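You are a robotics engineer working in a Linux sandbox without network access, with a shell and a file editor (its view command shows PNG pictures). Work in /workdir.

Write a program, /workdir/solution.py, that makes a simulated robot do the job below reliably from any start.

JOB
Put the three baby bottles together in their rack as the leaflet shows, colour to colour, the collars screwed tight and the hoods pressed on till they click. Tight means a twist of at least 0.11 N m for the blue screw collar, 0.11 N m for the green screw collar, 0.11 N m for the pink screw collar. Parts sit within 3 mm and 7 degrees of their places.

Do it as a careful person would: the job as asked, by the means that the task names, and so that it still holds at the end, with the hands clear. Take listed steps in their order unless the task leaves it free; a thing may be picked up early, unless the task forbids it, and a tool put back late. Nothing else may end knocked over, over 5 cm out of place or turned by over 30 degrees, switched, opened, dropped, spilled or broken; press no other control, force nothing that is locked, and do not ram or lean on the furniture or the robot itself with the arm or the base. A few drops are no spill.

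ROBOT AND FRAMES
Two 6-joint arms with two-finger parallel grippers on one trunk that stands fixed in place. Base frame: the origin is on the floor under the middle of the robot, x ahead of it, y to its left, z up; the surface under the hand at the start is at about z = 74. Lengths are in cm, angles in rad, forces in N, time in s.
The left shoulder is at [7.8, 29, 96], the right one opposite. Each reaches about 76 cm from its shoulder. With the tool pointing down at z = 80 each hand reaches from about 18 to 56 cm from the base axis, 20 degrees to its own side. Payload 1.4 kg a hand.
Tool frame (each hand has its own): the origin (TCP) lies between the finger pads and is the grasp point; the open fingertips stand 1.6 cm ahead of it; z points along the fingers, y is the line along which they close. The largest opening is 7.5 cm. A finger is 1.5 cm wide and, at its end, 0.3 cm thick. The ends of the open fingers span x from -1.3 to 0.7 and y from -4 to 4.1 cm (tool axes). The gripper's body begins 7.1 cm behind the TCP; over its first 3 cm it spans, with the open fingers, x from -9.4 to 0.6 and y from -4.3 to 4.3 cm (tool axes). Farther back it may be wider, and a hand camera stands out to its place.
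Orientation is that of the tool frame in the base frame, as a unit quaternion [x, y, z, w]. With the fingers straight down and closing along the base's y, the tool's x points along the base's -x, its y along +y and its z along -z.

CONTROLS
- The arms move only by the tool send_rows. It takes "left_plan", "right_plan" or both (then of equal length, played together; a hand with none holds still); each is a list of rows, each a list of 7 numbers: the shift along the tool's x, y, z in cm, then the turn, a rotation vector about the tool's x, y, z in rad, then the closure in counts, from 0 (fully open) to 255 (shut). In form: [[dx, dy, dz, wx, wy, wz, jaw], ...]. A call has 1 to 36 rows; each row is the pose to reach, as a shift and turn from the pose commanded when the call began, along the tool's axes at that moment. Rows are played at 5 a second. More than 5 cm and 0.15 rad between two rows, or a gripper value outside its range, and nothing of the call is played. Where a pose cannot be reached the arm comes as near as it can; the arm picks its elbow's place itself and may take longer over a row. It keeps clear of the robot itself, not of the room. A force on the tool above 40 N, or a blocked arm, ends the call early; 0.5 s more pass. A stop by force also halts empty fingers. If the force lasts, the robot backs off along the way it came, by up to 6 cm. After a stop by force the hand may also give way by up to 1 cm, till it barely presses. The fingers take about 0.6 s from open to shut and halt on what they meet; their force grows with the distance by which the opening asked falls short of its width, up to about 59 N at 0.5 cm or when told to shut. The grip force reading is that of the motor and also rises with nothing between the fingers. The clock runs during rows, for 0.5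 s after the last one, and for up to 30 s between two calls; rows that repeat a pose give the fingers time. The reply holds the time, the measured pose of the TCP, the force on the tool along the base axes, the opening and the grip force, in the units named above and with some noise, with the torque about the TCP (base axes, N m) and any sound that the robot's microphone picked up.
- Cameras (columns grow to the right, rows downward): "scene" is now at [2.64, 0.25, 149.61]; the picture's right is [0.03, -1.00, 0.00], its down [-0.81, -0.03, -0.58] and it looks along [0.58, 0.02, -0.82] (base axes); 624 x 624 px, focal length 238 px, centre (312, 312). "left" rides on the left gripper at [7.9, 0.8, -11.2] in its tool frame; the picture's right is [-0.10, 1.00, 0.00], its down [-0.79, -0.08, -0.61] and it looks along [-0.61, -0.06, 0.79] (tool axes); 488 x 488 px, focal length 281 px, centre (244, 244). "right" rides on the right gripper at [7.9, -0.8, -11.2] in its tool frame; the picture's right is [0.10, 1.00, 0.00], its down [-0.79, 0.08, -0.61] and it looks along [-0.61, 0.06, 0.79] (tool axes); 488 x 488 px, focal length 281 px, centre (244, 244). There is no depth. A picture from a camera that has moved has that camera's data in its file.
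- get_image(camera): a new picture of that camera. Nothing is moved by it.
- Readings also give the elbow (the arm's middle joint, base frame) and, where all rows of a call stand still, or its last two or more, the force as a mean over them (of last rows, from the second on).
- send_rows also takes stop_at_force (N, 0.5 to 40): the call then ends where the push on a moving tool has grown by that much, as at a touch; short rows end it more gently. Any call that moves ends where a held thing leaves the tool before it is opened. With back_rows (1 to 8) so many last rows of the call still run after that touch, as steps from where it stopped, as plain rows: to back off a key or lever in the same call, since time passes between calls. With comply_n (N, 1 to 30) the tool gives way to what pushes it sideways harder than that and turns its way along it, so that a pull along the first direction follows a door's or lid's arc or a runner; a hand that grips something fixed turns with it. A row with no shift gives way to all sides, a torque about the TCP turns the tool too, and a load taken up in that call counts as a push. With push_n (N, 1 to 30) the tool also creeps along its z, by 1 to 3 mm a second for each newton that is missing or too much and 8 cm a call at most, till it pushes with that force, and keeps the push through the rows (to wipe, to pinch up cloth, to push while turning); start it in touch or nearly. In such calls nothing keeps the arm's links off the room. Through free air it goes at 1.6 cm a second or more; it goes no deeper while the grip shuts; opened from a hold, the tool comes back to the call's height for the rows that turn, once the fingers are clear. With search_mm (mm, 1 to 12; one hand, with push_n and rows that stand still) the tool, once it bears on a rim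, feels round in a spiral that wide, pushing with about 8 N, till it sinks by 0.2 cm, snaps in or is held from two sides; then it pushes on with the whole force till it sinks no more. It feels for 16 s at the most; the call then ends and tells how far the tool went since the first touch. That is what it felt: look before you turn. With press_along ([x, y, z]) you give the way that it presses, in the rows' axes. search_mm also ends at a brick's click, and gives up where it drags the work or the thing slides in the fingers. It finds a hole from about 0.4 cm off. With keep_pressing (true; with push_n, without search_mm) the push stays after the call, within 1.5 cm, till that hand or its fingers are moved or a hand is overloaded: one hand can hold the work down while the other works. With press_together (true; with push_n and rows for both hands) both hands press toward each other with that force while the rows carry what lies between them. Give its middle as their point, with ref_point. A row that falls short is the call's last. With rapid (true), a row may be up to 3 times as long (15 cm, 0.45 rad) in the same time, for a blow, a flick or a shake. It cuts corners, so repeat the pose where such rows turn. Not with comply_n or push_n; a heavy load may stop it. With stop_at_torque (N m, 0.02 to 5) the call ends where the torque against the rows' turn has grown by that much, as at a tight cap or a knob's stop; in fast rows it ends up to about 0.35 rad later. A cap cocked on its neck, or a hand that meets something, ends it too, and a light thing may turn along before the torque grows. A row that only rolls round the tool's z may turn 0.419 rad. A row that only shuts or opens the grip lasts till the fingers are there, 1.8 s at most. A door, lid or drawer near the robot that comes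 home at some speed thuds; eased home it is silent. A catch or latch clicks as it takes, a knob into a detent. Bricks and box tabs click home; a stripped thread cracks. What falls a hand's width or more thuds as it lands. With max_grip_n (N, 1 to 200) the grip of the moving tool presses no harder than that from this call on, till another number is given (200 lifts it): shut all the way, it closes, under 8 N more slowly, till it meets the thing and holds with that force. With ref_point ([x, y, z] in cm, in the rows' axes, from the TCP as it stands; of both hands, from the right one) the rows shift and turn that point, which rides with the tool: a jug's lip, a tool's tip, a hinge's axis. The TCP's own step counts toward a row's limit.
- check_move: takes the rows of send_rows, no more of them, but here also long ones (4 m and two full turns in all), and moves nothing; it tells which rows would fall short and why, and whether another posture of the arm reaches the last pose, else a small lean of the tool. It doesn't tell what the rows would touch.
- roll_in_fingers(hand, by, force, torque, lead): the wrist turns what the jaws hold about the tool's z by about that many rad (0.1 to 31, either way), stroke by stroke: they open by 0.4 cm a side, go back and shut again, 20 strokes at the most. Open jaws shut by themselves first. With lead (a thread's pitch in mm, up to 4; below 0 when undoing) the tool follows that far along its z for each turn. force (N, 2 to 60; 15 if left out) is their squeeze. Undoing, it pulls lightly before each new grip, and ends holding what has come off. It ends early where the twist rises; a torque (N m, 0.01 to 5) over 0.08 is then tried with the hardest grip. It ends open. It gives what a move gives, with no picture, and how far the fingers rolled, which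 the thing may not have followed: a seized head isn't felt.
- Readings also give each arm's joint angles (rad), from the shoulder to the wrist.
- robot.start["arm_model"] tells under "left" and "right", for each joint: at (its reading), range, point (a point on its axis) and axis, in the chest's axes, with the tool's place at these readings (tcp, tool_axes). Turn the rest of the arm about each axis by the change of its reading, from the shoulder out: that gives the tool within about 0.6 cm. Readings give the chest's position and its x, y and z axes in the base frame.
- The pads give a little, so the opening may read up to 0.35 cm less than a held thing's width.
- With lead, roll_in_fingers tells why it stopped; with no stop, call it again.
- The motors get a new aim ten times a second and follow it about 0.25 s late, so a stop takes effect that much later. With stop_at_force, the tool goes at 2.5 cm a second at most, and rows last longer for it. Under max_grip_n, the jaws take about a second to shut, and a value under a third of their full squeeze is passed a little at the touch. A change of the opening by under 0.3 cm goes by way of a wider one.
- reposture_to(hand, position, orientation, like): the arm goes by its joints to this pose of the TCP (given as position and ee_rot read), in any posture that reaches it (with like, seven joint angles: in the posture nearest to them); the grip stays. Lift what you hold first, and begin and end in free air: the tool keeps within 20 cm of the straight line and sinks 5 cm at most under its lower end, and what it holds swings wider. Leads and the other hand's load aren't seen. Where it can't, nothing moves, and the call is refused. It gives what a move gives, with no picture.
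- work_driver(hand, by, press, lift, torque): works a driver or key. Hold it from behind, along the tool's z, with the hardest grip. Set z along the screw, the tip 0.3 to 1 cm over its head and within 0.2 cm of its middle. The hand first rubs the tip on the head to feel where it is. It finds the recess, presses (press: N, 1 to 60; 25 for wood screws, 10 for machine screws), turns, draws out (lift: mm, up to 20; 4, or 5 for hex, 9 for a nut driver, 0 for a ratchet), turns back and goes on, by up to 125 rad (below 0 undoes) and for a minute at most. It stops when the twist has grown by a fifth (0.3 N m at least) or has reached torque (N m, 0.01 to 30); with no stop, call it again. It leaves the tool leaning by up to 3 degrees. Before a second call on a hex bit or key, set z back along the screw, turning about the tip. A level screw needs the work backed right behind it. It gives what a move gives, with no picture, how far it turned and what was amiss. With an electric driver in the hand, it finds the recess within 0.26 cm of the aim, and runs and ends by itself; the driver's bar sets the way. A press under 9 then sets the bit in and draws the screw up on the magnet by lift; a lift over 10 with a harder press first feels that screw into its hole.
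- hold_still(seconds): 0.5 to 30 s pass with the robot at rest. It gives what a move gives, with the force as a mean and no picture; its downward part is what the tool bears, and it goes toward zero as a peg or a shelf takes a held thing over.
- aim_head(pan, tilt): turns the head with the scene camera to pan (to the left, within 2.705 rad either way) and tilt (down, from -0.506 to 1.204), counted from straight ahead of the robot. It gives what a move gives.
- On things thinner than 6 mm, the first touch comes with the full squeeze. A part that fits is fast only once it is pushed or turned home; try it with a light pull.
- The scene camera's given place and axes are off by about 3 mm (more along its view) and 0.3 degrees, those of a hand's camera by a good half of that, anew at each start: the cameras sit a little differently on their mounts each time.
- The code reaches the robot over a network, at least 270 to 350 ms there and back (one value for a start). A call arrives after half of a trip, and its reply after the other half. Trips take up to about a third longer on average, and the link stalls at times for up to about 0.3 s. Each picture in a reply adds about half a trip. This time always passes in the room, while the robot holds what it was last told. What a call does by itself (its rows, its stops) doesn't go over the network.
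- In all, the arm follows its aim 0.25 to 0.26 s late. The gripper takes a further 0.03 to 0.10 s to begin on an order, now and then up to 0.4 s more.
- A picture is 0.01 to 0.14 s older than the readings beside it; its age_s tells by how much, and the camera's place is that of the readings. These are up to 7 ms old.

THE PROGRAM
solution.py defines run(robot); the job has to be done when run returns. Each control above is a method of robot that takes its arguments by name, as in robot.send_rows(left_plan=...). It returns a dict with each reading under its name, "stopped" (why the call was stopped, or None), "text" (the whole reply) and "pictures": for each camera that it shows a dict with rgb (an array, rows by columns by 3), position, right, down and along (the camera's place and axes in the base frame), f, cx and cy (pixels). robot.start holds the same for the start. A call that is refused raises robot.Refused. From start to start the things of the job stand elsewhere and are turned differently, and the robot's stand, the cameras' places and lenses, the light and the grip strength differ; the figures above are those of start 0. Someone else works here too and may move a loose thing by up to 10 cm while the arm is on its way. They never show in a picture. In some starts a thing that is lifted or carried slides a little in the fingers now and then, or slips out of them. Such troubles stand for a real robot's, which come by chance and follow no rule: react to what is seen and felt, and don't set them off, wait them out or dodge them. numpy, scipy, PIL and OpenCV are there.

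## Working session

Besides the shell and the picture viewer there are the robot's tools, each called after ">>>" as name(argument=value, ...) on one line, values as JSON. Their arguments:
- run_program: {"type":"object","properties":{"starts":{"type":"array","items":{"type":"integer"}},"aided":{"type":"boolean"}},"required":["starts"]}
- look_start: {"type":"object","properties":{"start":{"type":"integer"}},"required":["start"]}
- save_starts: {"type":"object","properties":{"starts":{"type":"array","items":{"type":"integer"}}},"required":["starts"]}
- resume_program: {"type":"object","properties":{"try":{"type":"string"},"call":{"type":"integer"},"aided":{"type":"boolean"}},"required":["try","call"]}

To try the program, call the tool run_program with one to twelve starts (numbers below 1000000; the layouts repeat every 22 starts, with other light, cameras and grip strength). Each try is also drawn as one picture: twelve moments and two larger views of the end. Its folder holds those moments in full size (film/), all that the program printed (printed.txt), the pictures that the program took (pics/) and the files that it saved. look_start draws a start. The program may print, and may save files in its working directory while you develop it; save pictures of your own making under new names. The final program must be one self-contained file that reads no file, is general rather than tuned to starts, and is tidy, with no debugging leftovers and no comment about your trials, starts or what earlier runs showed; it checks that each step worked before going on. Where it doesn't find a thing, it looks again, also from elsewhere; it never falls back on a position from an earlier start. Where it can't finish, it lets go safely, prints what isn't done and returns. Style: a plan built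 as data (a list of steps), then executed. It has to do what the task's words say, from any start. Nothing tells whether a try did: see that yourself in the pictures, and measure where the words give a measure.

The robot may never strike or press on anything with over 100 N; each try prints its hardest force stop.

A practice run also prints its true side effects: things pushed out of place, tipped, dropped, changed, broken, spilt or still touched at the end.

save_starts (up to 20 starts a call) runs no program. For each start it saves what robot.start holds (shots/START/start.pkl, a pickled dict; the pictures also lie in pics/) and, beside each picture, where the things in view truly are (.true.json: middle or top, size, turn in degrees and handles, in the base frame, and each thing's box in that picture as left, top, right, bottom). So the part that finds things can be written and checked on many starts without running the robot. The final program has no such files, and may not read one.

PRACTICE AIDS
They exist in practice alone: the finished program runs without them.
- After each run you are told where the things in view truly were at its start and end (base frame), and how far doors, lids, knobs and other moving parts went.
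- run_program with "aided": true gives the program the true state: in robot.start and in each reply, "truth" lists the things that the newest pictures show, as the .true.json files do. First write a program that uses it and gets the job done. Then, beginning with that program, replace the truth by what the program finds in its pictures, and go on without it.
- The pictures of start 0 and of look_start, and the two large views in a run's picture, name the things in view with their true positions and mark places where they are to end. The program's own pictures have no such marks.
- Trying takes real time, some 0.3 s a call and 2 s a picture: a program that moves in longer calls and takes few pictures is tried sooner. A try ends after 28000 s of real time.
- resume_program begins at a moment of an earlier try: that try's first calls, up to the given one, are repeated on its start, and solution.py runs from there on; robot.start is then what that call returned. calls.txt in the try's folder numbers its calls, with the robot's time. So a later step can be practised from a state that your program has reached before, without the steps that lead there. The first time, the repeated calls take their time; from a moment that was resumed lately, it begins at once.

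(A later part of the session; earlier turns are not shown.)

```bash
cd /workdir; cat src/45_find.py
```

```text
# ---------------------------------------------------------------------------
# Finding the furniture and the loose parts in pictures.
# ---------------------------------------------------------------------------

RING_PITCH, POST_PITCH = 9.3, 9.5

# The ways in which a part can rest: the tilt of its axis (degrees) and how unlikely that is.
STANCES = {
    "bottle": [(0, 0), (90, 0.02), (180, 0.05)],
    "tube": [(78.5, 0), (180, 0.05)],
    "insert": [(0, 0), (180, 0.01), (85, 0.04)],
    "teat": [(0, 0), (106, 0.04)],
    "collar": [(0, 0), (180, 0.04), (90, 0.04)],
    "hood": [(0, 0), (180, 0.07), (90, 0.06)],
}


def find_flat(view, thing, span, turn_span=0.1):
    """Slide and turn a piece of furniture, within these spans, to where the picture shows it best."""
    for blur, step, turn in ((2.5, 1.0, 0.07), (1.3, 0.4, 0.025), (0.7, 0.15, 0.008)):
        points, tangents, tints = view.outline(thing, spacing=3)
        normals = view.normals(apply(thing.local, points), tangents @ axes(thing.local).T)[1]
        steps, turns = (size * np.arange(-round(limit / size), round(limit / size) + 1) for size, limit in ((step, span), (turn, turn_span)))
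        poses = displaced(thing.local, grid(steps, steps, [0], [0], [0], turns))
        scores = np.concatenate([view.agreement(view.project(apply(part, points)), normals, tints, blur).mean(1)
                                 for part in np.array_split(poses, 1 + len(poses) // 400)])
        thing.local, span, turn_span = poses[scores.argmax()], 2 * step, turn
    return scores.max()


def floor_under(points, furniture):
    """The height of the table, or of the board or plate on it, under each point."""
    floor = np.full(points.shape[:-1], TABLE)
    for thing in furniture:
        inside = (abs(apply(inv(thing.local), points)[..., :2]) < thing.shape.half[:2]).all(-1)
        floor[inside] = TABLE + thing.shape.height
    return floor


def rested(shape, poses, furniture):
    """The poses, raised or lowered till the shape just touches the floor."""
    points = apply(poses, np.vstack([shape.rims, shape.skin]))
    return shift(0, 0, (floor_under(points, furniture) - points[..., 2]).max(-1)) @ poses


def on_the_level(shape, poses, furniture):
    feet = apply(poses, shape.rims[::3])
    return np.ptp(floor_under(feet + 0.4 * unit(feet - feet.mean(-2, keepdims=True)), furniture), axis=-1) == 0


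def settled(kind, poses, furniture):
    """The poses as the floor would have them: clear of any step, a part takes one of its stances."""
    shape, stances, axis = SHAPES[kind], rad([tilt for tilt, _ in STANCES[kind]]), poses[..., :3, 2]
    centre, tilt = shift(0, 0, shape.ball[0]), angle_between(axis, UP)
    turn = (stances[abs(tilt[..., None] - stances).argmin(-1)] - tilt) * on_the_level(shape, poses, furniture)
    moves = np.concatenate([0 * axis, unit(np.cross(UP, axis)) * turn[..., None]], -1)
    return rested(shape, displaced(poses @ centre, moves) @ inv(centre), furniture)


def stance_poses(kind):
    """Every resting attitude of a part, with its ball at the origin, and how unlikely each is."""
    rows = np.array([(heading, rad(tilt), odds) for tilt, odds in STANCES[kind]
                     for heading in np.linspace(0, 2 * np.pi, 24 if 0 < tilt < 180 else 1, endpoint=False)])
    return rot(2, rows[:, 0]) @ rot(1, rows[:, 1]) @ shift(0, 0, -SHAPES[kind].ball[0]), rows[:, 2]


class Finder:
    """Looks for loose parts in a few pictures; known things hide what lies behind them."""

    def __init__(self, views, furniture, known, spots):
        self.views, self.furniture, self.known = views, furniture, list(known)
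        self.spots = spots + UP * (floor_under(spots, furniture) - spots[:, 2])[:, None]
        self.random = np.random.default_rng(0)

    def blobs(self, thing, height):
        """How much a ball of the thing's tint seems to float at this height over each spot."""
        centres, tints = self.spots + height * UP, thing.pieces[0].tints
        tint = tints[BAND if thing.shape.band else BODY].astype("f4")
        turns = np.linspace(0, 2 * np.pi, 12, endpoint=False)
        normals = np.stack([np.cos(turns), np.sin(turns)], 1)
        total, weights = np.zeros(len(centres)), np.full(len(centres), 2.0)
        for view in self.views:
            shown = np.flatnonzero(view.shows(centres))
            if len(shown):
                scale, pixels = view.scale(centres[shown]), view.project(centres[shown])[:, None]
                rim = thing.shape.ball[1] * scale[:, None, None] * normals
                like = likeness(norm(view.blurred(2.5)[1] - tint), tint).astype("f4")
                filled = sum(share * view.sample(like, pixels + part * rim) for part, share in ((0.45, 0.35), (0.8, 0.35), (1.4, -0.7)))
                rimmed = view.agreement(pixels + rim, normals, tints[BODY], view.blur_for(centres[shown].mean(0), 0.2 * thing.shape.ball[1]))
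                total[shown] += np.minimum(scale, 8) * (filled + rimmed).mean(1)
                weights[shown] += np.minimum(scale, 8)
        return total / weights

    def witnesses(self, point):
        """The pictures that show a point best."""
        around = point + grid([-2, 2], [-2, 2], [0])
        worth = [(view.shows(around) & ~view.hidden(around, self.known)).mean() ** 2 * min(view.scale(point), 10) for view in self.views]
        return [self.views[k] for k in np.argsort(worth)[::-1][:3] if worth[k] > 0.2 * max(worth)]

    def scores(self, thing, poses, views, length, slide=0):
        """The mean agreement of the thing's edges at each of some poses close to its own."""
        total, count = np.zeros(len(poses)), 12.0
        for view in views:
            points, tangents, tints = view.outline(thing, self.known, 3.0 if length < 0.3 else 4.5)
            if len(points):
                normals = view.normals(apply(thing.local, points), tangents @ axes(thing.local).T)[1]
                slides = grid(*[np.arange(-slide, slide + 1)] * 2) * 0.08 * view.scale(thing.middle())
                pixels = view.project(apply(poses, points)) + slides[:, None, None]
                weights = np.where(tints.any(1), 1, 0.5)
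                total += (view.agreement(pixels, normals, tints, view.blur_for(thing.middle(), length)) @ weights).max(0)
                count += weights.sum()
        return total / count

    def polish(self, thing, views):
        """Shift and tilt a thing on the floor till it fits best; it prefers to lie low."""
        centre = shift(0, 0, thing.shape.ball[0])
        for size, length in ((1, 0.35), (0.6, 0.35), (0.5, 0.18), (0.25, 0.18)):
            moves = self.random.normal(size=(90, 6)) * size * [0.4, 0.4, 0, 0.12, 0.12, 0.1] * np.minimum(np.arange(90), 1)[:, None]
            moves[::2, 3:5] = 0
            poses = settled(thing.kind, displaced(thing.local @ centre, moves) @ inv(centre), self.furniture)
            thing.local = poses[(self.scores(thing, poses, views, length) - 0.12 * pos(poses @ centre)[:, 2]).argmax()]
        return self.score(thing, views)

    def score(self, thing, views):
        return self.scores(thing, thing.local[None], views, 0.15, slide=3)[0]

    def taken(self, points, radius):
        """Whether a ball of this radius at each point would sit in a known thing."""
        taken = np.zeros(points.shape[:-1], bool)
        for thing in self.known:
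            for piece in thing.pieces:
                if isinstance(piece.shape, Lathe):
                    height, size = piece.shape.ball or (2.0, piece.shape.radius)
                    local = apply(inv(thing.pose() @ piece.offset), points.reshape(-1, 3)).reshape(points.shape)
                    taken |= (norm(local - height * UP) < 0.7 * (size + radius)) | piece.shape.holds(local)
        return taken

    def best_at(self, kind, colour, centres):
        """The best fit of a part whose ball is about over the centre given for each of its stances, with its score."""
        views, trials = self.witnesses(centres.mean(0) + 2 * UP), []
        for attitude, odds, centre in zip(*stance_poses(kind), centres):
            thing = Thing(kind, rested(SHAPES[kind], shift(centre) @ attitude, self.furniture), colour)
            poses = shift(grid(*[np.arange(-2, 3) * 0.2 * thing.shape.ball[1]] * 2, [0])) @ thing.local
            scores = self.scores(thing, poses, views, 0.35)
            thing.local = poses[scores.argmax()]
            trials.append((scores.max() - odds, odds, thing))
        trials = sorted(trials, key=lambda trial: -trial[0])[:4]
        return max(((self.polish(thing, views) - odds, thing) for score, odds, thing in trials if score >= trials[0][0] - 0.08),
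                   key=lambda trial: trial[0])

    def band_fits(self, thing):
        """Whether the thing's band, if it has one, shows the thing's own colour."""
        if not thing.shape.band:
            return True
        points, tint = apply(thing.local, Lathe.circles([(thing.shape.radius + 0.02, np.mean(thing.shape.band))], 0.4)), np.zeros(2)
        for view in self.witnesses(thing.middle()):
            tint += (view.shows(points) & ~view.hidden(points, self.known + [thing])) @ view.sample(view.tones, view.project(points))[:, 1:]
        return thing.colour == max(COLOURS, key=lambda colour: unit(np.array(TINTS[colour])) @ tint)

    def find(self, kind, colour, count=1, least=0.36):
        """Up to count parts of one sort."""
        probe, trials = Thing(kind, np.eye(4), colour), []
        heights = np.round(-apply(stance_poses(kind)[0], probe.shape.rims)[..., 2].min(1) * 2) / 2
        maps = {height: self.blobs(probe, height) * ~self.taken(self.spots + height * UP, probe.shape.ball[1]) for height in set(heights)}
        best = np.max(list(maps.values()), 0)
        for _ in range(6 + 4 * count):
            if best.max() < 0.05 or sum(score > 0.58 for score, _ in trials) >= count:
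                break
            near = np.flatnonzero(norm((self.spots - self.spots[best.argmax()])[:, :2]) < 2.5)
            best[near] = 0
            score, thing = self.best_at(kind, colour, self.spots[[near[maps[height][near].argmax()] for height in heights]])
            ball = thing.point(thing.shape.ball[0])
            rivals = [trial for trial in trials if norm(trial[1].point(thing.shape.ball[0]) - ball) < 1.5 * thing.shape.ball[1]
                      or norm(trial[1].middle() - thing.middle()) < 2]
            if score > max([least] + [rival for rival, _ in rivals]) and not self.taken(ball, thing.shape.ball[1]) and self.band_fits(thing):
                trials = [trial for trial in trials if trial not in rivals] + [(score, thing)]
        trials.sort(key=lambda trial: -trial[0])
        self.known += [thing for _, thing in trials[:count]]
        return [thing for _, thing in trials[:count]]
```

```bash
cd /workdir; cat src/50_arm.py src/60_world.py
```

```text
# ---------------------------------------------------------------------------
# An arm: where its tool truly is, and how to move it in spite of its friction.
# ---------------------------------------------------------------------------

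ERROR_SPREAD = np.r_[rad([0.7, 4, 5, 5, 1.0, 3.5]), [0.2] * 15, [0.15] * 3, [rad(0.5)] * 3]
STIFFNESS = np.array([72, 72, 72, 17.5, 9, 9.0])
STICK_SLIP = np.array([0.002, 0.004, 0.006, 0.003, 0.0025, 0.003])
SUBSETS = grid(*[(0, 1)] * 6)
SHOULDER = np.eye(6)[1]
OPEN = 7.5

# A joint trails its motor's reading by the play of its gear and by a share of the lead that the command has.
PLAY = np.array([0.00215, 0, 0, 0, 0, 0])
GIVE = np.array([0.05, 0.058, 0.02, 0.03, 0.08, 0.07])


class Arm:
    def __init__(self, robot, name, side):
        self.robot, self.name, self.side, self.partner = robot, name, side, None
        self.base = np.array([6.0, 30.0 * side, 96.0])
        self.error = np.zeros(len(ERROR_SPREAD))
        self.mount = Mount()
        self.held = self.work = None
        self.gripped = self.doubt = self.jaw = 0.0
        self.reading = self.command = self.play = np.zeros(6)
        self.extra_lead, self.lessons = np.zeros((2, 2, 6))
        self.read(robot.start, lost=True)
        self.seen_at = self.q
        self.camera = inv(forward(self.base, self.reading)) @ camera_pose(robot.start["pictures"][name])
        self.spheres = np.vstack([HAND_SPHERES, [8.4, 0.8 * side, -11.9, 1.75]])
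        self.extremes = np.vstack([grid([0.7, -0.8], [-0.38, 0.38], [1.6], [0]), grid([-9], [-3.6, 3.6], [-6.4], [1.1]), self.spheres[-1]])

    def read(self, reply, lost=False):
        """Take in a reply; lost means that the robot has put the measured pose in place of its command."""
        angles = np.delete(reply[self.name + "_joint angles"], 2)
        q = (angles - [0, 0, 0, 0, np.pi / 2, 0]) * [-self.side, 1, 1, 1, -self.side, -self.side]
        J = jacobian(self.base, q)[:3]
        q += J.T @ np.linalg.solve(J @ J.T + 400 * np.eye(3), reply[self.name + "_position"] - pos(forward(self.base, q)))
        self.play, self.reading = np.clip(self.play + q - self.reading, -PLAY, PLAY), q
        if lost:
            self.command, self.adrift = q, True
        self.q = q - self.play - GIVE * (self.command - q)
        self.width = reply[self.name + "_grip_width"]
        self.force = np.array(reply[self.name + "_wrist_force"])
        self.torque = np.array(reply[self.name + "_wrist_torque"])
        if self.work and ("snap" in reply["text"] or "click" in reply["text"]):
            self.work.clicked = True

    # The tool's true pose follows from offsets of the joints, a smooth field and a local rest.

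    def error_prior(self):
        """The offsets of the joints mostly turn the tool: in the usual posture they shift it little."""
        cov = np.diag(ERROR_SPREAD ** 2)
        link = np.pad(jacobian(self.base, np.array([0, 0.3, 1.75, 1.05, 0, 0]))[:3], ((0, 0), (0, len(cov) - 6)))
        return cov - cov @ link.T @ np.linalg.solve(link @ cov @ link.T + 0.4 ** 2 * np.eye(3), link @ cov)

    def field(self, q):
        M = np.zeros(q.shape[:-1] + (6, len(ERROR_SPREAD) - 6))
        terms = [1 + 0 * q[..., 0], q[..., 0] + 0.3 * self.side, 2 * (q[..., 1:4].sum(-1) - 2.6), q[..., 4], q[..., 2] - 1.4]
        M[..., :3, :-6] = np.concatenate([axes(rot(2, q[..., 0])) * term[..., None, None] for term in terms], -1)
        M[..., -6:] = np.eye(6)
        return M

    def error_map(self, q):
        return np.concatenate([jacobian(self.base, q + self.error[:6]), self.field(q)], -1)

    def nudge(self, d):
        self.error = self.error + d

    def age(self, estimate):
        """The local rest holds only near the posture where it was seen."""
        moved = difference(forward(self.base, self.seen_at), forward(self.base, self.q))
        keep = np.ones(len(self.error))
        keep[-6:] = np.exp(-(0.3 + norm(moved[:3]) + 20 * norm(moved[3:])) / 25)
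        self.error = self.error * keep
        estimate.loosen(self, ERROR_SPREAD * np.sqrt(1 - keep ** 2), keep)
        self.seen_at = self.q

    def tool(self, q=None):
        q = self.q if q is None else q
        return displaced(forward(self.base, q + self.error[:6]), self.field(q) @ self.error[6:])

    def solve(self, T):
        """The joint angles at which the tool truly is at T, and their margin."""
        q, margin = backward(self.base, T)
        for _ in range(2):
            q, margin = backward(self.base, displaced(T, -self.field(q) @ self.error[6:]))
            q = q - self.error[:6]
        return q, np.minimum(margin, slack(q))

    def links(self, q):
        """Spheres along the upper arm, the forearm and the wrist."""
        joints = skeleton(self.base, q + self.error[:6])
        spots = [(0, 0.6, 4.5), (0, 0.8, 4.5), (0, 1, 6.5), (1, 0.2, 6.5), (1, 0.4, 5.5), (1, 0.6, 5), (1, 0.8, 4.5), (1, 1, 5), (2, 0.6, 4.5), (2, 1, 4)]
        return np.stack([joints[..., k, :] * (1 - t) + joints[..., k + 1, :] * t for k, t, _ in spots], -2), np.array([r for *_, r in spots])

    def send(self, commands, jaws=None, **options):
        """Play commanded joint angles."""
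        jaws = [self.jaw] * len(commands) if jaws is None else jaws
        rows, last = [], self.command
        for q, jaw in zip(np.clip(commands, JOINT_LOW + [0, 0, 0.3, 0, 0, 0], JOINT_HIGH), jaws):
            step = difference(forward(self.base, last), forward(self.base, q))
            pieces = int(max(norm(step[:3]) / 4.6, norm(step[3:]) / 0.14)) + 1
            rows += [(last + (q - last) * k / pieces, jaw) for k in range(1, pieces + 1)]
            last = q
        for start in range(0, len(rows), 36):
            joints, jaws = zip(*rows[start:start + 36])
            steps = inv(forward(self.base, self.command)) @ forward(self.base, np.array(joints))
            plan = np.c_[pos(steps), turn_vector(axes(steps)), jaws].tolist()
            reply = self.robot.send_rows(**{self.name + "_plan": plan}, **options)
            self.command, self.jaw = joints[-1], jaws[-1]
            stopped = reply["stopped"] or ("short by" in reply["text"] and "out of reach")
            self.read(reply, lost=bool(stopped))
            if stopped:
                self.partner.read(reply, lost=True)
                raise Trouble(f"the {self.name} arm was stopped: {stopped}")

    def anchor(self):
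        """Where the robot's command is known only roughly, set it anew."""
        if self.adrift:
            pose, self.command, self.adrift = forward(self.base, self.reading), self.reading, False
            self.read(self.robot.reposture_to(hand=self.name, position=pos(pose).tolist(), orientation=Rotation.from_matrix(axes(pose)).as_quat().tolist()))

    def lead(self, q, heading):
        """How far ahead of each joint its command has to be for it to slide that way (0: to stay put)."""
        reach = norm(skeleton(0, q)[:, :2])
        friction = np.array([5.9, max(14, 0.66 * reach[2]), 16.5, 12.5 + 0.7 * abs(reach[3] - reach[2]), 11.5 + 6 * abs(q[4]), 13.8])
        sag = np.array([0, -2.5, -4, 0.5, 0, 0])
        back, ahead = self.extra_lead
        return (sag + heading * friction) * (1 + GIVE) / 1000 + heading * PLAY + (back * (1 - heading) + ahead * (1 + heading)) / 2

    def load(self, q, force):
        """How far beyond q the command has to lie for the TCP to push with this force."""
        return np.asarray(force) @ jacobian(self.base, q + self.error[:6])[..., :3, :] * (1 + GIVE) / STIFFNESS / 100

    def follow(self, path, load=0.0, jaws=None, rest=1, free=True):
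        """Move the joints along path; from a short, free move, learn what lead they turned out to need."""
        before, last, heading, commands = self.q, self.q, np.zeros(6), []
        far = abs(path[-1] - before).max() > 0.25
        if far:
            self.extra_lead, self.lessons = 0.6 * self.extra_lead, 0 * self.lessons
        for q in path:
            moving = abs(q - last) > 0.0008
            heading, last = np.where(moving, np.sign(q - last), heading), np.where(moving, q, last)
            commands.append(q + self.lead(q, heading))
        commands = list(np.array(commands) + load)
        self.send(commands + commands[-1:] * rest, None if jaws is None else list(jaws) + list(jaws[-1:]) * rest)
        if free and not far:
            driven, stuck = np.array([heading < 0, heading > 0]), abs(self.q - before) < 0.3 * abs(path[-1] - before)
            gain = np.where(stuck, 0.65, np.maximum(1 / (1.5 + self.lessons), 0.3))
            self.extra_lead = np.clip(self.extra_lead + driven * gain * np.clip(path[-1] - self.q, -0.012, 0.012), -0.02, 0.02)
            self.lessons = self.lessons + driven

    def joint_path(self, waypoints):
        """Rows through joint waypoints, easing in and out."""
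        waypoints = np.vstack([self.q, waypoints])
        dense = np.vstack([np.linspace(a, b, 12, endpoint=False) for a, b in zip(waypoints[:-1], waypoints[1:])] + [waypoints[-1:]])
        poses = forward(self.base, dense)
        steps = difference(poses[:-1], poses[1:])
        length = np.r_[0, np.cumsum(np.maximum(norm(steps[:, :3]) / 4.2, norm(steps[:, 3:]) / 0.125) + 1e-6)]
        pace = np.ones(int(length[-1]) + 2)
        pace[[0, -1]] = 0.5
        marks = np.cumsum(pace) / pace.sum() * length[-1]
        return np.stack([np.interp(marks, length, column) for column in dense.T], 1)

    def straight(self, goal, step=1.0):
        """Joint angles along the straight way from the tool's pose to goal, slowing down at the end."""
        start = self.tool()
        d = difference(start, goal)
        pace = np.r_[np.ones(int(max(norm(d[:3]) / step, norm(d[3:]) / 0.1)) + 1), 0.55, 0.2]
        path, margin = self.solve(displaced(start, d * (np.cumsum(pace) / pace.sum())[:, None]))
        if margin.min() < 0:
            raise Trouble("the way is out of reach")
        return path

    def withdraw(self, way):
        """Shift the tool by way, or by as much of that as is within reach."""
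        path, margin = self.solve(shift(np.linspace(0, 1, 3 + int(norm(way) / 1.2))[1:, None] * way) @ self.tool())
        path = path[np.cumprod(margin > 0.02) > 0]
        if len(path):
            self.follow(path)

    def settle(self, goal, tolerance, height, tries, point=(0, 0, 0), way=UP, free=True):
        """Creep up on goal with as few joints as will bring a point of the tool there; a miss along way counts as height."""
        weights = np.diag(1 / np.array([tolerance, tolerance, height, rad(2), rad(2), rad(5)]))
        weights[:2, 2] = -way[:2] / way[2] / tolerance
        for _ in range(tries):
            here = self.tool() @ shift(point)
            miss = weights @ difference(here, goal @ shift(point))
            if norm(miss) < 1:
                break
            J = weights @ difference(here, self.tool(self.q + 1e-4 * np.eye(6)) @ shift(point)).T / 1e-4
            parts = J * SUBSETS[:, None]
            moves = np.linalg.solve(np.swapaxes(parts, 1, 2) @ parts + 300 * np.eye(6), (miss @ parts)[..., None])[..., 0]
            cost = norm(miss - moves @ J.T) ** 2 + SUBSETS @ ((J * STICK_SLIP) ** 2).sum(0)
            cost[slack(self.q + moves) < 0.02] = np.inf
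            if not SUBSETS[cost.argmin()].any():
                break
            self.follow(self.q + moves[cost.argmin()] * np.array([[0.6], [1]]), rest=0, free=free)

    def arc(self, point):
        """How a point of the tool shifts as the shoulder alone turns, and that turn, for each cm that the point rises."""
        way = np.diff(pos(self.tool(self.q + np.outer([0, 1e-4], SHOULDER)) @ shift(point)), axis=0)[0]
        return way / way[2], 1e-4 / way[2] * SHOULDER

    def dip(self, point, depths):
        """Lower a point of the tool through these depths by the shoulder alone, till it bears on something."""
        start, turn = self.q[1], self.arc(point)[1][1]
        for k, depth in enumerate(depths):
            before = self.q[1]
            self.follow(self.q + np.outer([0.6, 1], SHOULDER) * (start - depth * turn - before), rest=0, free=False)
            if k and (before - self.q[1]) / turn < 0.4 * (depth - depths[k - 1]):
                break

    def jaw_for(self, width):
        return float(np.clip(255 * (1 - (width - 0.05) / OPEN), 0, 255))

    def close(self, force):
        """Shut the fingers on whatever lies between them; a part that shifts under them may halt the first go."""
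        for _ in range(2):
            with suppress(Trouble):
                return self.send([self.command] * 2, [255] * 2, max_grip_n=force)

    def open(self, width):
        """Open the fingers where the hand stands; the robot then takes the measured pose for its command."""
        self.send([self.reading])
        self.command, self.adrift = self.reading, True
        self.send([self.command] * 2, [self.jaw_for(width)] * 2)
# ---------------------------------------------------------------------------
# The world: the things, the room round them and ways that keep clear of both.
# ---------------------------------------------------------------------------

PLATFORM = Thing("platform", shift(3.5, 0, 60), pieces=[Piece(Slab(25, 88, 30))])
ON_TABLE = np.array([1, 1, 0.02, 0.003, 0.003, 0.02])
FAR = 4.0


class World:
    def __init__(self, robot):
        self.robot = robot
        self.estimate = Estimate()
        self.arms = [Arm(robot, "left", 1), Arm(robot, "right", -1)]
        self.arms[0].partner, self.arms[1].partner = self.arms[::-1]
        self.head = Mount()
        self.things, self.furniture, self.room, self.walls = [], [], [PLATFORM], []
        self.random = np.random.default_rng(0)
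        self.estimate.reset(self.head, np.r_[0.3, 0.3, 0.4, rad([0.3] * 3)])
        for arm in self.arms:
            self.estimate.reset(arm, arm.error_prior())
            self.estimate.reset(arm.mount, np.r_[[0.15] * 3, rad([0.17] * 3)])

    def add(self, thing, spread):
        self.things.append(thing)
        self.estimate.reset(thing, thing.scatter(spread))
        return thing

    def leeway(self, thing, spread):
        """The spread as it goes for a loose part: on the level, its height and its tilt are known."""
        return spread * ([1, 1, 0.2, 0.1, 0.1, 1] if on_the_level(thing.shape, thing.local, self.furniture) else 1)

    def furnish(self, view):
        """Find the rack, the two boards and the leaflet, and fence off the side wall; whether the rack was seen."""
        rings = [Piece(RING, (0, (1 - k) * RING_PITCH, 0), colour) for k, colour in enumerate(COLOURS)]
        rack = Thing("rack", shift(48, 0, TABLE), pieces=[Piece(PLATE)] + rings)
        if find_flat(view, rack, 26) < 0.2:
            return False
        self.rack = self.add(rack, 0.3 * ON_TABLE)
        self.furniture = [rack]
        for side in (1, -1):
            posts = [Piece(POST, (k * POST_PITCH, 0, 0)) for k in (-1, 0, 1) if side > 0]
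            board = Thing("board", rack.local @ shift(0, 30 * side, 0), pieces=[Piece(BOARD, body="board")] + posts)
            if find_flat(view, board, 10) > 0.2:
                self.furniture.append(self.add(board, 0.3 * ON_TABLE))
        fit = Fit(view, self.things, self.estimate)
        fit.refine((2, 2))
        fit.commit()
        self.walls = [(np.array([0, -1.0, 0]), -rack.local[1, 3] - 63)]
        self.leaflet = Thing("leaflet", rack.local @ shift(19.5, 0, 0.2) @ rot(1, rad(-61)) @ shift(15, 0, 0), pieces=[Piece(LEAFLET)])
        find_flat(view, self.leaflet, 18, 0.35)
        self.room.append(self.leaflet)
        return True

    def spots(self, step, margin=0):
        """Points all over the table round the furniture, but for those behind the leaflet."""
        spots = apply(self.rack.local, grid(np.arange(-24 - 2 * margin, 35 + margin, step), np.arange(-62 - 4 * margin, 62 + 3 * margin, step), [0]))
        behind = apply(inv(self.leaflet.local), spots)
        return spots[(behind[:, 0] < -LEAFLET.half[0] - 0.5) | (abs(behind[:, 1]) > LEAFLET.half[1] + 1)]

    def view(self, arm=None):
        name = arm.name if arm else "scene"
        if arm:
            arm.age(self.estimate)
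        return View(self.robot.get_image(camera=name)["pictures"][name], arm.mount if arm else self.head, arm)

    def align(self, view, doubted):
        """Fit a hand's picture; the doubted thing and others whose places are vague are searched for on their own."""
        fit = Fit(view, self.things, self.estimate)
        vague = [thing for thing in fit.things if thing is doubted or (thing.kind in SHAPES and len(fit.outlines[thing][0]) > 12 and
                 np.trace(self.estimate.of(thing)[:3, :3]) * view.scale(thing.middle()) ** 2 > 25)]
        fit.find_hand()
        fit.refine((4, 3), leave_out=vague)
        for thing in vague:
            fit.find_thing(thing)
        fit.refine((3, 3))
        fit.trace()
        fit.refine((2, 2), least=0.3)
        return fit

    def second_guess(self, fit, doubted, item, cov, merit, flip=np.eye(4)):
        """Fit the picture again with item freer by cov, or the doubted thing flipped, and keep that fit if it is clearly better."""
        found, before = fit.total, self.estimate.cov.copy()
        fit.nudge(-found)
        if doubted:
            doubted.local = doubted.local @ flip
        self.estimate.loosen(item, cov)
        wider = self.align(fit.view, doubted)
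        if merit(wider) > merit(fit) + 0.12:
            return wider
        wider.nudge(-wider.total)
        if doubted:
            doubted.local = doubted.local @ inv(flip)
        self.estimate.cov = before
        fit.nudge(found)
        return fit

    def look(self, arm, thing=None, spread=None, wider=(), either_way=False):
        """Correct the estimate by a picture. A thing may have moved by spread; if it matches poorly, by a wider one, or it is upside down."""
        def match(fit):
            return fit.support[thing]

        if thing:
            self.estimate.loosen(thing, thing.scatter(spread))
        fit = self.align(self.view(arm), thing)
        if fit.quality() < 0.7:
            cov = 0.5 * arm.error_prior() + np.diag(np.r_[np.zeros(21), [0.4] * 3, [0.02] * 3] ** 2)
            fit = self.second_guess(fit, thing, arm, cov, Fit.quality)
        if either_way and match(fit) < 0.8:
            fit = self.second_guess(fit, thing, thing, thing.scatter(spread), match, shift(0, 0, thing.shape.height) @ rot(0, np.pi))
        for spread, enough in zip(wider, (0.78, 0.5)):
            if match(fit) < enough:
                fit = self.second_guess(fit, thing, thing, thing.scatter(spread), match)
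        fit.commit()
        return fit

    def clearances(self, arm, q, width, held=None, ignore=()):
        """Gaps (cm) at the postures q: a column for the floor and one for each obstacle near; held are points in the tool's frame."""
        fingers = finger_points(FINGER_POINTS, width)
        hand = np.vstack([fingers, arm.spheres[:, :3]] + ([] if held is None else [held]))
        centres, sizes = arm.links(q)
        points = np.concatenate([apply(arm.tool(q), hand), centres], 1)
        radii = np.r_[np.zeros(len(fingers)), arm.spheres[:, 3], np.zeros(len(hand) - len(fingers) - len(arm.spheres)), sizes]
        gaps = [(points[..., 2] - TABLE - radii).min(1)]
        gaps += [(points @ normal - offset - radii * np.where(radii > 4, 1.5, 1)).min(1) for normal, offset in self.walls]
        low, high = points.min((0, 1)), points.max((0, 1))
        for thing in self.things + self.room:
            if thing.holder or thing in ignore:
                continue
            gap = np.full(len(q), FAR)
            for piece in thing.pieces:
                shape, pose = piece.shape, thing.pose() @ piece.offset
                middle = apply(pose, shape.middle[None])[0]
                box = (abs(axes(pose)) @ shape.half if isinstance(shape, Slab) else shape.reach) + FAR
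                if (middle + box + 6.5 > low).all() and (middle - box - 6.5 < high).all():
                    which, point = np.nonzero(abs(points[..., 2] - middle[2]) - radii < np.max(box * UP))
                    near = (abs(points[which, point] - middle) - radii[point, None] < box).all(1)
                    which, point = which[near], point[near]
                    column = gaps[0] if thing in self.furniture and piece is thing.pieces[0] else gap
                    np.minimum.at(column, which, shape.distance(apply(inv(pose), points[which, point])) - radii[point])
            if gap.min() < FAR:
                gaps.append(gap)
        return np.minimum(np.stack(gaps, 1), FAR)

    def apart(self, arm, q):
        """The gap between an arm at the postures q and the other arm."""
        def bulk(arm, q):
            centres, sizes = arm.links(q)
            hand = apply(forward(arm.base, q), np.array([[0, 0, -1], [-4.4, 0, -7], [-4.4, 0, -14], [7, 0, -12]]))
            return np.concatenate([centres, hand], -2), np.r_[sizes, 5, 7, 4, 3.5]

        (mine, r), (theirs, s) = bulk(arm, q), bulk(arm.partner, arm.partner.q)
        return (norm(mine[:, :, None] - theirs) - r[:, None] - s).min((1, 2))

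    def route(self, arm, goal, width):
        """Joint waypoints to goal that keep the arm and what it holds clear of everything."""
        held = apply(arm.held.local, arm.held.shape.skin) if arm.held else None
        ends = self.clearances(arm, np.array([arm.q, goal]), width, held).min(1)

        def shortfall(way):
            way = np.vstack([arm.q, way])
            counts = [int(abs((b - a) * [60, 50, 45, 25, 20, 12]).sum() / 2.5) + 2 for a, b in zip(way[:-1], way[1:])]
            q = np.vstack([np.linspace(a, b, n) for a, b, n in zip(way[:-1], way[1:], counts)])
            tcp = pos(forward(arm.base, q))
            needed = np.minimum(2.5, np.minimum(ends[0] + 0.2 * norm(tcp - tcp[0]), ends[1] + 0.2 * norm(tcp - tcp[-1])) - 0.25)
            gaps = np.minimum(self.clearances(arm, q, width, held).min(1), self.apart(arm, q) - 1)
            return max((needed - gaps).max(), 0)

        def raised(q, height):
            lifted, margin = arm.solve(shift(0, 0, height) @ arm.tool(q))
            return lifted if margin > 0.05 else q - height / 55 * np.array([0, 1, 0, 0, 0, 0])

        ways = [[goal]]
        for a, b in sorted(grid([0, 4, 8, 13, 19], [0, 4, 8, 13, 19]).tolist(), key=sum)[1:]:
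            ways.append([raised(arm.q, a)] * (a > 0) + [raised(goal, b)] * (b > 0) + [goal])
        for _ in range(40):
            a, b = raised(arm.q, self.random.uniform(3, 15)), raised(goal, self.random.uniform(3, 15))
            via = (a + b) / 2 + self.random.normal(size=6) * [0.15, 0.3, 0.3, 0.3, 0.3, 0.5] - [0, 0.25, 0, 0, 0, 0]
            ways.append([a, np.clip(via, JOINT_LOW + [0, 0.1, 0.6, 0.1, 0.1, 0.1], JOINT_HIGH - 0.1), b, goal])
        tried = []
        for way in ways:
            tried.append(shortfall(way))
            if tried[-1] == 0:
                return way
        if min(tried) > 0.7:
            raise Trouble("no free way was found")
        return ways[int(np.argmin(tried))]

    def travel(self, arm, goal, width=None):
        """Go to a posture (or a pose of the tool) by a free way, the fingers opening to width meanwhile."""
        if goal.ndim == 2:
            goal, margin = arm.solve(goal)
            if margin < 0:
                raise Trouble("the place is out of reach")
        arm.anchor()
        path = arm.joint_path(self.route(arm, goal, max(arm.width, width or 0)))
        jaws = None if width is None else [arm.jaw] * (len(path) // 3) + [arm.jaw_for(width)] * (len(path) - len(path) // 3)
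        arm.follow(path, jaws=jaws)

    def park(self, arm):
        posture = np.array([0.1 * arm.side, -0.45, 1.55, 1.35, 0, 0])
        if abs(arm.q - posture).max() > 0.1:
            self.travel(arm, posture)

    def peer(self, arm, target, far, lean, turn):
        """Look at a point from about this distance, lean and side (degrees); None if no free posture does."""
        choices = grid(np.arange(-20, 71, 5), np.arange(-60, 61, 15), far * np.array([0.85, 1, 1.15]))
        out, camera = target - arm.base, np.array([7.9, 0.8 * arm.side, -11.2])
        tools = (shift(target) @ rot(2, np.arctan2(out[1], out[0]) + rad(choices[:, 1])) @ rot(1, np.pi - rad(choices[:, 0]))
                 @ shift(-camera - choices[:, 2:] * unit(np.array([-0.3, -0.03 * arm.side, 0.95]))))
        q, margin = arm.solve(tools)
        order = np.argsort(abs(choices - [lean, turn, far]) @ [1, 0.7, 115 / far])
        for k in order[(margin[order] > 0.1) & (tools[order, 2, 3] > TABLE + 10)]:
            if self.clearances(arm, q[k:k + 1], OPEN).min() > 3.5 and self.apart(arm, q[k:k + 1])[0] > 3:
                self.travel(arm, q[k], OPEN)
                return self.look(arm)

    def attach(self, arm, thing, spread):
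        """A part goes with the fingers, which have pushed it to their middle."""
        local = inv(arm.tool()) @ thing.local
        thing.local = shift(0, local[1, 2] * (pos(local) @ local[:3, 2]) - local[1, 3], 0) @ local
        thing.holder, arm.held, arm.gripped = arm, thing, arm.width
        self.estimate.reset(thing, thing.scatter(spread))

    def detach(self, arm, pose, spread):
        thing = arm.held
        thing.local, thing.holder, arm.held = pose, None, None
        self.estimate.reset(thing, thing.scatter(spread))
```

```bash
cd /workdir; cat src/70_planner.py
```

```text
# ---------------------------------------------------------------------------
# Choosing how to take a part to its seat: at once, or by way of free spots where it is gripped anew.
# ---------------------------------------------------------------------------

# Where a part may be pinched: a height on its axis, how far ahead of the TCP that point lies, the width there and a cost.
PINCHES = {
    "bottle": [(6.4, 0.3, 5.1, 0), (9.3, 0.7, 4.2, 0.6), (2.5, 0.3, 5.08, 1.5)],
    "tube": [(7.8, 0.5, 4.02, 0), (7.8, 1.0, 4.02, 0.6), (4.2, 0.9, 0.82, 1.5), (4.2, 1.3, 0.82, 2.5), (2.4, 1.2, 0.82, 3)],
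    "insert": [(1.75, 1.05, 2.22, 0), (1.9, 1.3, 2.22, 1.5), (1.1, 1.05, 2.22, 0.3), (-0.05, 1.05, 1.8, 1.5)],
    "teat": [(1.7, 0.8, 3.14, 0), (2.2, 1.2, 3.14, 1.5), (4.1, 1.2, 1.15, 3)],
    "collar": [(1.45, 0.7, 5.06, 0), (0.8, 0.7, 5.06, 0.5), (2.0, 1.3, 5.06, 2), (2.6, 1.6, 4.28, 4), (2.6, 2.3, 4.28, 6)],
    "hood": [(2.4, 0.4, 4.93, 0), (3.3, 1.3, 4.85, 2), (3.3, 1.9, 4.8, 4), (3.1, 2.4, 4.7, 6)],
}
LEANS = rad(np.sort(np.r_[np.arange(-174, 181, 6), 57, 63]))
SPINS = rad(np.arange(0, 360, 7.5))
PAD = np.array([p for p in grid(np.linspace(-5.5, 0.7, 63), [0], np.linspace(-3.5, 1.6, 35)) if p[0] > 0.92 * p[2] - 2.28])

# Where the hand halts and looks on the way to a seat (back from it, above it), and from how high a part may be let fall into it.
STATIONS = {
    "bottle": [(0, 5.0), (0, 2.9)],
    "tube": [(6, 10.5), (0, 9.6), (0, 3.6)],
    "insert": [(0, 3.6), (0, 1.7)],
    "teat": [(0, 4.4), (0, 2.5)],
    "collar": [(0, 7.5), (0, 2.2)],
    "hood": [(0, 6.4), (0, 1.6)],
}
FALLS = {"bottle": 0, "tube": 2.2, "insert": 0.3, "teat": 0.3, "collar": 0, "hood": 0}
RELAY_COST, TOUCHING, SPARE, LIFT = 3.0, 0.12, 1.2, 4.0

Leg = namedtuple("Leg", "arm grip width doubt target rest fall final")


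def crowding(gaps):
    return np.where(gaps < TOUCHING, np.inf, 3 * np.maximum(1.2 - gaps, 0) ** 2)


def opening(width):
    return np.minimum(OPEN, width + SPARE)


def pinch_pose(height, ahead, lean):
    return shift(0, 0, height) @ rot(1, np.pi - lean) @ shift(0, 0, -ahead)


def approach(tools, points):
    """The shifts by which each tool pose is drawn back, between its own z and straight up, till it is clear of the points."""
    x, z = tools[..., :3, 0], tools[..., :3, 2]
    way = unit(x * x[..., 2:] + z * (z[..., 2:] - 1))
    return way * (3.5 + (way @ points.T).max(-1) - (way * pos(tools)).sum(-1))[..., None]


def over_seat(tools, back, height):
    return shift(height * UP - back * unit(tools[..., :3, 2] * [1, 1, 0])) @ tools


def effort(arm, tools):
    """Postures for a stack of rows of tool poses, and what each column of them costs, obstacles aside."""
    q, margin = arm.solve(tools)
    margin, tilt = margin.min(0), np.arccos(-tools[0, :, 2, 2].clip(-1, 1))
    cost = 60 * np.maximum(0.25 - margin, 0) ** 2 + 0.5 * tilt ** 2 + 0.1 * (q[0, :, 4:] ** 2).sum(1) + 4 * tools[0, :, 2, 1] ** 2
    cost += 4 * np.maximum(1.1 - q[0, :, 2], 0) ** 2
    return q, np.where(margin > 0.04, cost, np.inf)


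def hindrance(world, arm, q, width, ignore):
    """What the obstacles add to the cost of each column of postures."""
    gaps = world.clearances(arm, q.reshape(-1, 6), width, ignore=ignore).reshape(q.shape[:2] + (-1,)).min(0)
    return crowding(gaps[:, 1:]).sum(1) + np.where(gaps[:, 0] < TOUCHING, np.inf, 0)


class Holds:
    """The ways to pinch a part, each the tool's pose on it but for a spin about its axis; a held part's own comes last."""

    def __init__(self, thing):
        shape, count = thing.shape, len(LEANS)
        height, ahead, self.widths, self.costs = np.repeat(PINCHES[thing.kind], count, 0).T
        self.poses = pinch_pose(height, ahead, np.resize(LEANS, len(height)))
        misfit = abs(2 * shape.breadth(apply(self.poses, PAD)).max(1) - self.widths)
        body = (shape.distance(apply(self.poses, HAND_SPHERES[:, :3])) - HAND_SPHERES[:, 3]).min(1)
        self.costs = np.where((misfit < 0.16) & (body > 0.6), self.costs, np.inf)
        if thing.holder:
            thing.local = thing.local @ rot(2, -np.arctan2(thing.local[1, 0], thing.local[1, 1]))
            self.own = len(self.poses) + abs(LEANS).argmin()
            self.poses = np.vstack([self.poses, shift(shape.middle) @ rot(1, LEANS) @ shift(-shape.middle) @ inv(thing.local)])
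            self.widths = np.r_[self.widths, np.full(count, thing.holder.width + 0.1)]
            self.costs = np.r_[self.costs, np.where(LEANS == 0, thing.holder.doubt, np.inf)]
        # A squat part may be set down somewhat tilted; the tool then stands as for a neighbouring lean.
        index = np.arange(len(self.poses))[:, None]
        steps = np.arange(-3, 4) if shape.height < 6 else np.arange(-1, 2)
        self.tilted = index - index % count + (index + steps) % count
        self.tilt_costs = 0.2 * steps ** 2


class Site:
    """A pose that a part has or might be given, and what each hold costs there: first a bound, then in full."""

    def __init__(self, planner, pose, toll=np.inf, falls=None):
        self.planner, self.pose, self.toll, self.falls = planner, pose, toll, falls
        self.points = apply(pose, planner.thing.shape.rims[::3])
        holds, world = planner.holds, planner.world
        tools = pose @ rot(2, SPINS) @ holds.poses[:, None]
        self.bounds = np.full((2,) + tools.shape[:2], np.inf)
        useful = np.isfinite(holds.costs[holds.tilted]).any(1) if falls is None else np.isfinite(holds.costs + falls)
        hold, spin = np.nonzero(useful[:, None] & (tools[..., 2, 2] < 0.25) & (abs(tools[..., 2, 1]) < 0.8))
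        for k, arm in enumerate(world.arms):
            poses = self.stages(tools[hold, spin], hold)[[0, -1]]
            spread = np.outer(opening(holds.widths[hold]) / 2, np.sign(arm.extremes[:, 1]) * (arm.extremes[:, 2] > 0))
            tips = apply(poses[0], arm.extremes[:, :3] + spread[..., None] * [0, 1, 0])
            gap = (tips[..., 2] - arm.extremes[:, 3] - floor_under(tips, world.furniture)).min(1)
            able = (gap > TOUCHING) & (backward(arm.base, poses[0])[1] > -0.2)
            if able.any():
                self.bounds[k, hold[able], spin[able]] = effort(arm, poses[:, able])[1] + crowding(gap[able] + 0.3)
        if falls is not None:
            self.bounds += (holds.costs + falls)[:, None]
        self.costs, self.spins = self.bounds.min(2), {}
        self.price_putting()

    def stages(self, tools, hold):
        """The tool's poses on the way in and out, the lowest first."""
        if self.falls is None:
            back = approach(tools, self.points)
            return shift(np.array([0 * back, 0.2 * back, 0.5 * back, LIFT * UP + 0 * back, back])) @ tools
        heights = [(0, self.falls[hold, None]), (0, 1.5 + self.falls[hold, None])] + STATIONS[self.planner.thing.kind][::-1]
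        return np.array([over_seat(tools, back, height) for back, height in heights])

    def price_putting(self):
        holds = self.planner.holds
        self.put_costs = self.toll + (self.costs if self.falls is not None else (self.costs[:, holds.tilted] + holds.tilt_costs).min(2))

    def examine(self, k, hold):
        """The full cost of one hold by one arm."""
        if (k, hold) not in self.spins:
            planner, spins = self.planner, np.flatnonzero(np.isfinite(self.bounds[k, hold]))
            arm, ignore = planner.world.arms[k], [planner.thing] + planner.stack * (self.falls is not None)
            q = arm.solve(self.stages(self.pose @ rot(2, SPINS[spins]) @ planner.holds.poses[hold], np.full(len(spins), hold)))[0]
            costs = self.bounds[k, hold, spins] + hindrance(planner.world, arm, q, opening(planner.holds.widths[hold]), ignore)
            self.costs[k, hold], self.spins[k, hold] = costs.min(), SPINS[spins[costs.argmin()]]
            self.price_putting()
        return self.costs[k, hold]


class Planner:
    """Finds the cheapest chain of grips that takes a thing to its seat on a stack or, given none, to any free spot."""

    def __init__(self, world, thing, seat=None, stack=()):
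        self.world, self.thing, self.seat, self.stack, self.holds = world, thing, seat, list(stack), Holds(thing)
        if not thing.holder:
            thing.local = along(pos(thing.local), thing.local[:3, 2])
        self.sites = [Site(self, thing.pose())] + ([] if seat is None else [Site(self, seat, 0, self.falls())])
        if thing.holder:
            start, own = self.sites[0], (world.arms.index(thing.holder), self.holds.own)
            start.costs[:] = np.inf
            start.costs[own] = start.spins[own] = 0

    def falls(self):
        """From how high each hold has to let the thing fall, so that the hand stays off the stack."""
        limit, holds = FALLS[self.thing.kind], self.holds
        fingers = apply(holds.poses @ shift(0, holds.widths / 2, 0), FINGER_POINTS)
        hand = np.concatenate([fingers, apply(holds.poses, self.world.arms[0].spheres[:, :3])], 1)
        radii = np.r_[np.zeros(len(FINGER_POINTS)), self.world.arms[0].spheres[:, 3] + 0.4]
        falls, clear = np.full(len(hand), np.inf), np.ones(len(hand), bool)
        for height in np.r_[np.arange(limit + 2, limit, -0.25), np.linspace(limit, 0, 1 + int(limit / 0.1))]:
            for other in self.stack:
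                clear &= (other.distance(apply(shift(0, 0, height) @ self.seat, hand)) - radii).min(1) > TOUCHING
            falls[clear & (height <= limit)] = height
        return falls

    def add_relays(self):
        """For each way in which the thing could be laid down, add a few level spots with room round them."""
        world, thing, shape = self.world, self.thing, self.thing.shape
        spots = world.spots(1.5, margin=-4)
        others = cKDTree(np.vstack([apply(other.pose() @ piece.offset, piece.shape.rims)[:, :2] for other in world.things
                                    if other is not thing for piece in other.pieces if isinstance(piece.shape, Lathe)]))
        wishes = np.vstack([pos(world.rack.local) + grid([-12], [0, 13, -13, 30, -30], [0]), pos(world.rack.local) + grid([4], [30, -30], [0]),
                            thing.middle()])
        stands = thing.pose()[2, 2] > 0.8 and thing.kind != "tube" and not thing.holder
        for tilt, odds in STANCES[thing.kind]:
            if tilt == 180 or (tilt and stands):
                continue
            for heading in rad(np.arange(0, 360 if tilt else 1, 30)):
                attitude = rot(2, heading) @ rot(1, rad(tilt)) @ shift(-shape.middle)
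                foot = spots[:, None] + apply(attitude, shape.rims[::1 + len(shape.rims) // 30]) * [1.15, 1.15, 0]
                level = np.flatnonzero(np.ptp(floor_under(foot, world.furniture), axis=1) == 0)
                room = np.minimum(others.query(foot[level, :, :2])[0], world.leaflet.distance(foot[level])).min(1)
                worth = np.where(room > 1.5, np.minimum(room, 7), -np.inf) - 0.3 * norm(spots[level] - wishes[:, None])
                for best in set(worth.argmax(1)) if np.isfinite(worth).any() else ():
                    self.sites.append(Site(self, rested(shape, shift(spots[level[best]]) @ attitude, world.furniture), RELAY_COST + 50 * odds))

    def shortest(self):
        """The chain that is cheapest by what is known so far, as (site, arm, hold, next site) for each leg."""
        take, put = np.array([site.costs for site in self.sites]) + self.holds.costs, np.array([site.put_costs for site in self.sites])
        ends = np.arange(len(take)) > 0 if self.seat is None else np.arange(len(take)) == 1
        onward, rounds = np.where(ends, 0, np.inf), []
        for _ in range(4 if (~ends).sum() > 1 else 1):
            after = put + onward[:, None, None]
            rounds.append((take + after.min(0), after))
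            onward = np.where(ends, 0, rounds[-1][0].min((1, 2)))
        site, chain = 0, []
        for total, after in rounds[::-1]:
            if not ends[site]:
                k, hold = np.unravel_index(total[site].argmin(), total[site].shape)
                chain.append((self.sites[site], k, hold, self.sites[site := after[:, k, hold].argmin()]))
        return onward[0], chain

    def price(self, site, k, hold, goal):
        """The full cost of a leg, and the leg as it would be carried out."""
        holds, final = self.holds, goal.falls is not None
        tilt = len(holds.tilt_costs) // 2 if final else (goal.costs[k, holds.tilted[hold]] + holds.tilt_costs).argmin()
        last = holds.tilted[hold, tilt]
        cost = site.examine(k, hold) + holds.costs[hold] + goal.toll + goal.examine(k, last) + holds.tilt_costs[tilt]
        target = rot(2, goal.spins[k, last]) @ holds.poses[last] @ inv(holds.poses[hold])
        return cost, Leg(self.world.arms[k], rot(2, site.spins[k, hold]) @ holds.poses[hold], holds.widths[hold], holds.costs[hold],
                         target if final else rested(self.thing.shape, goal.pose @ target, self.world.furniture), goal.pose,
                         goal.falls[hold] if final else 0.05, final)

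    def cheapest(self):
        """The cost and the legs of a chain that is as good as the best."""
        best = np.inf, []
        while True:
            bound, chain = self.shortest()
            if bound >= best[0] * 0.93 - 0.2:
                return best
            costs, legs = zip(*[self.price(*link) for link in chain])
            if sum(costs) < best[0]:
                best = sum(costs), legs

    def first_leg(self):
        cost, legs = self.cheapest()
        if cost > 7:
            self.add_relays()
            cost, legs = self.cheapest()
        if not legs:
            raise Trouble(f"no grip takes the {self.thing} to {'a free spot' if self.seat is None else 'its seat'}")
        return legs[0]
```

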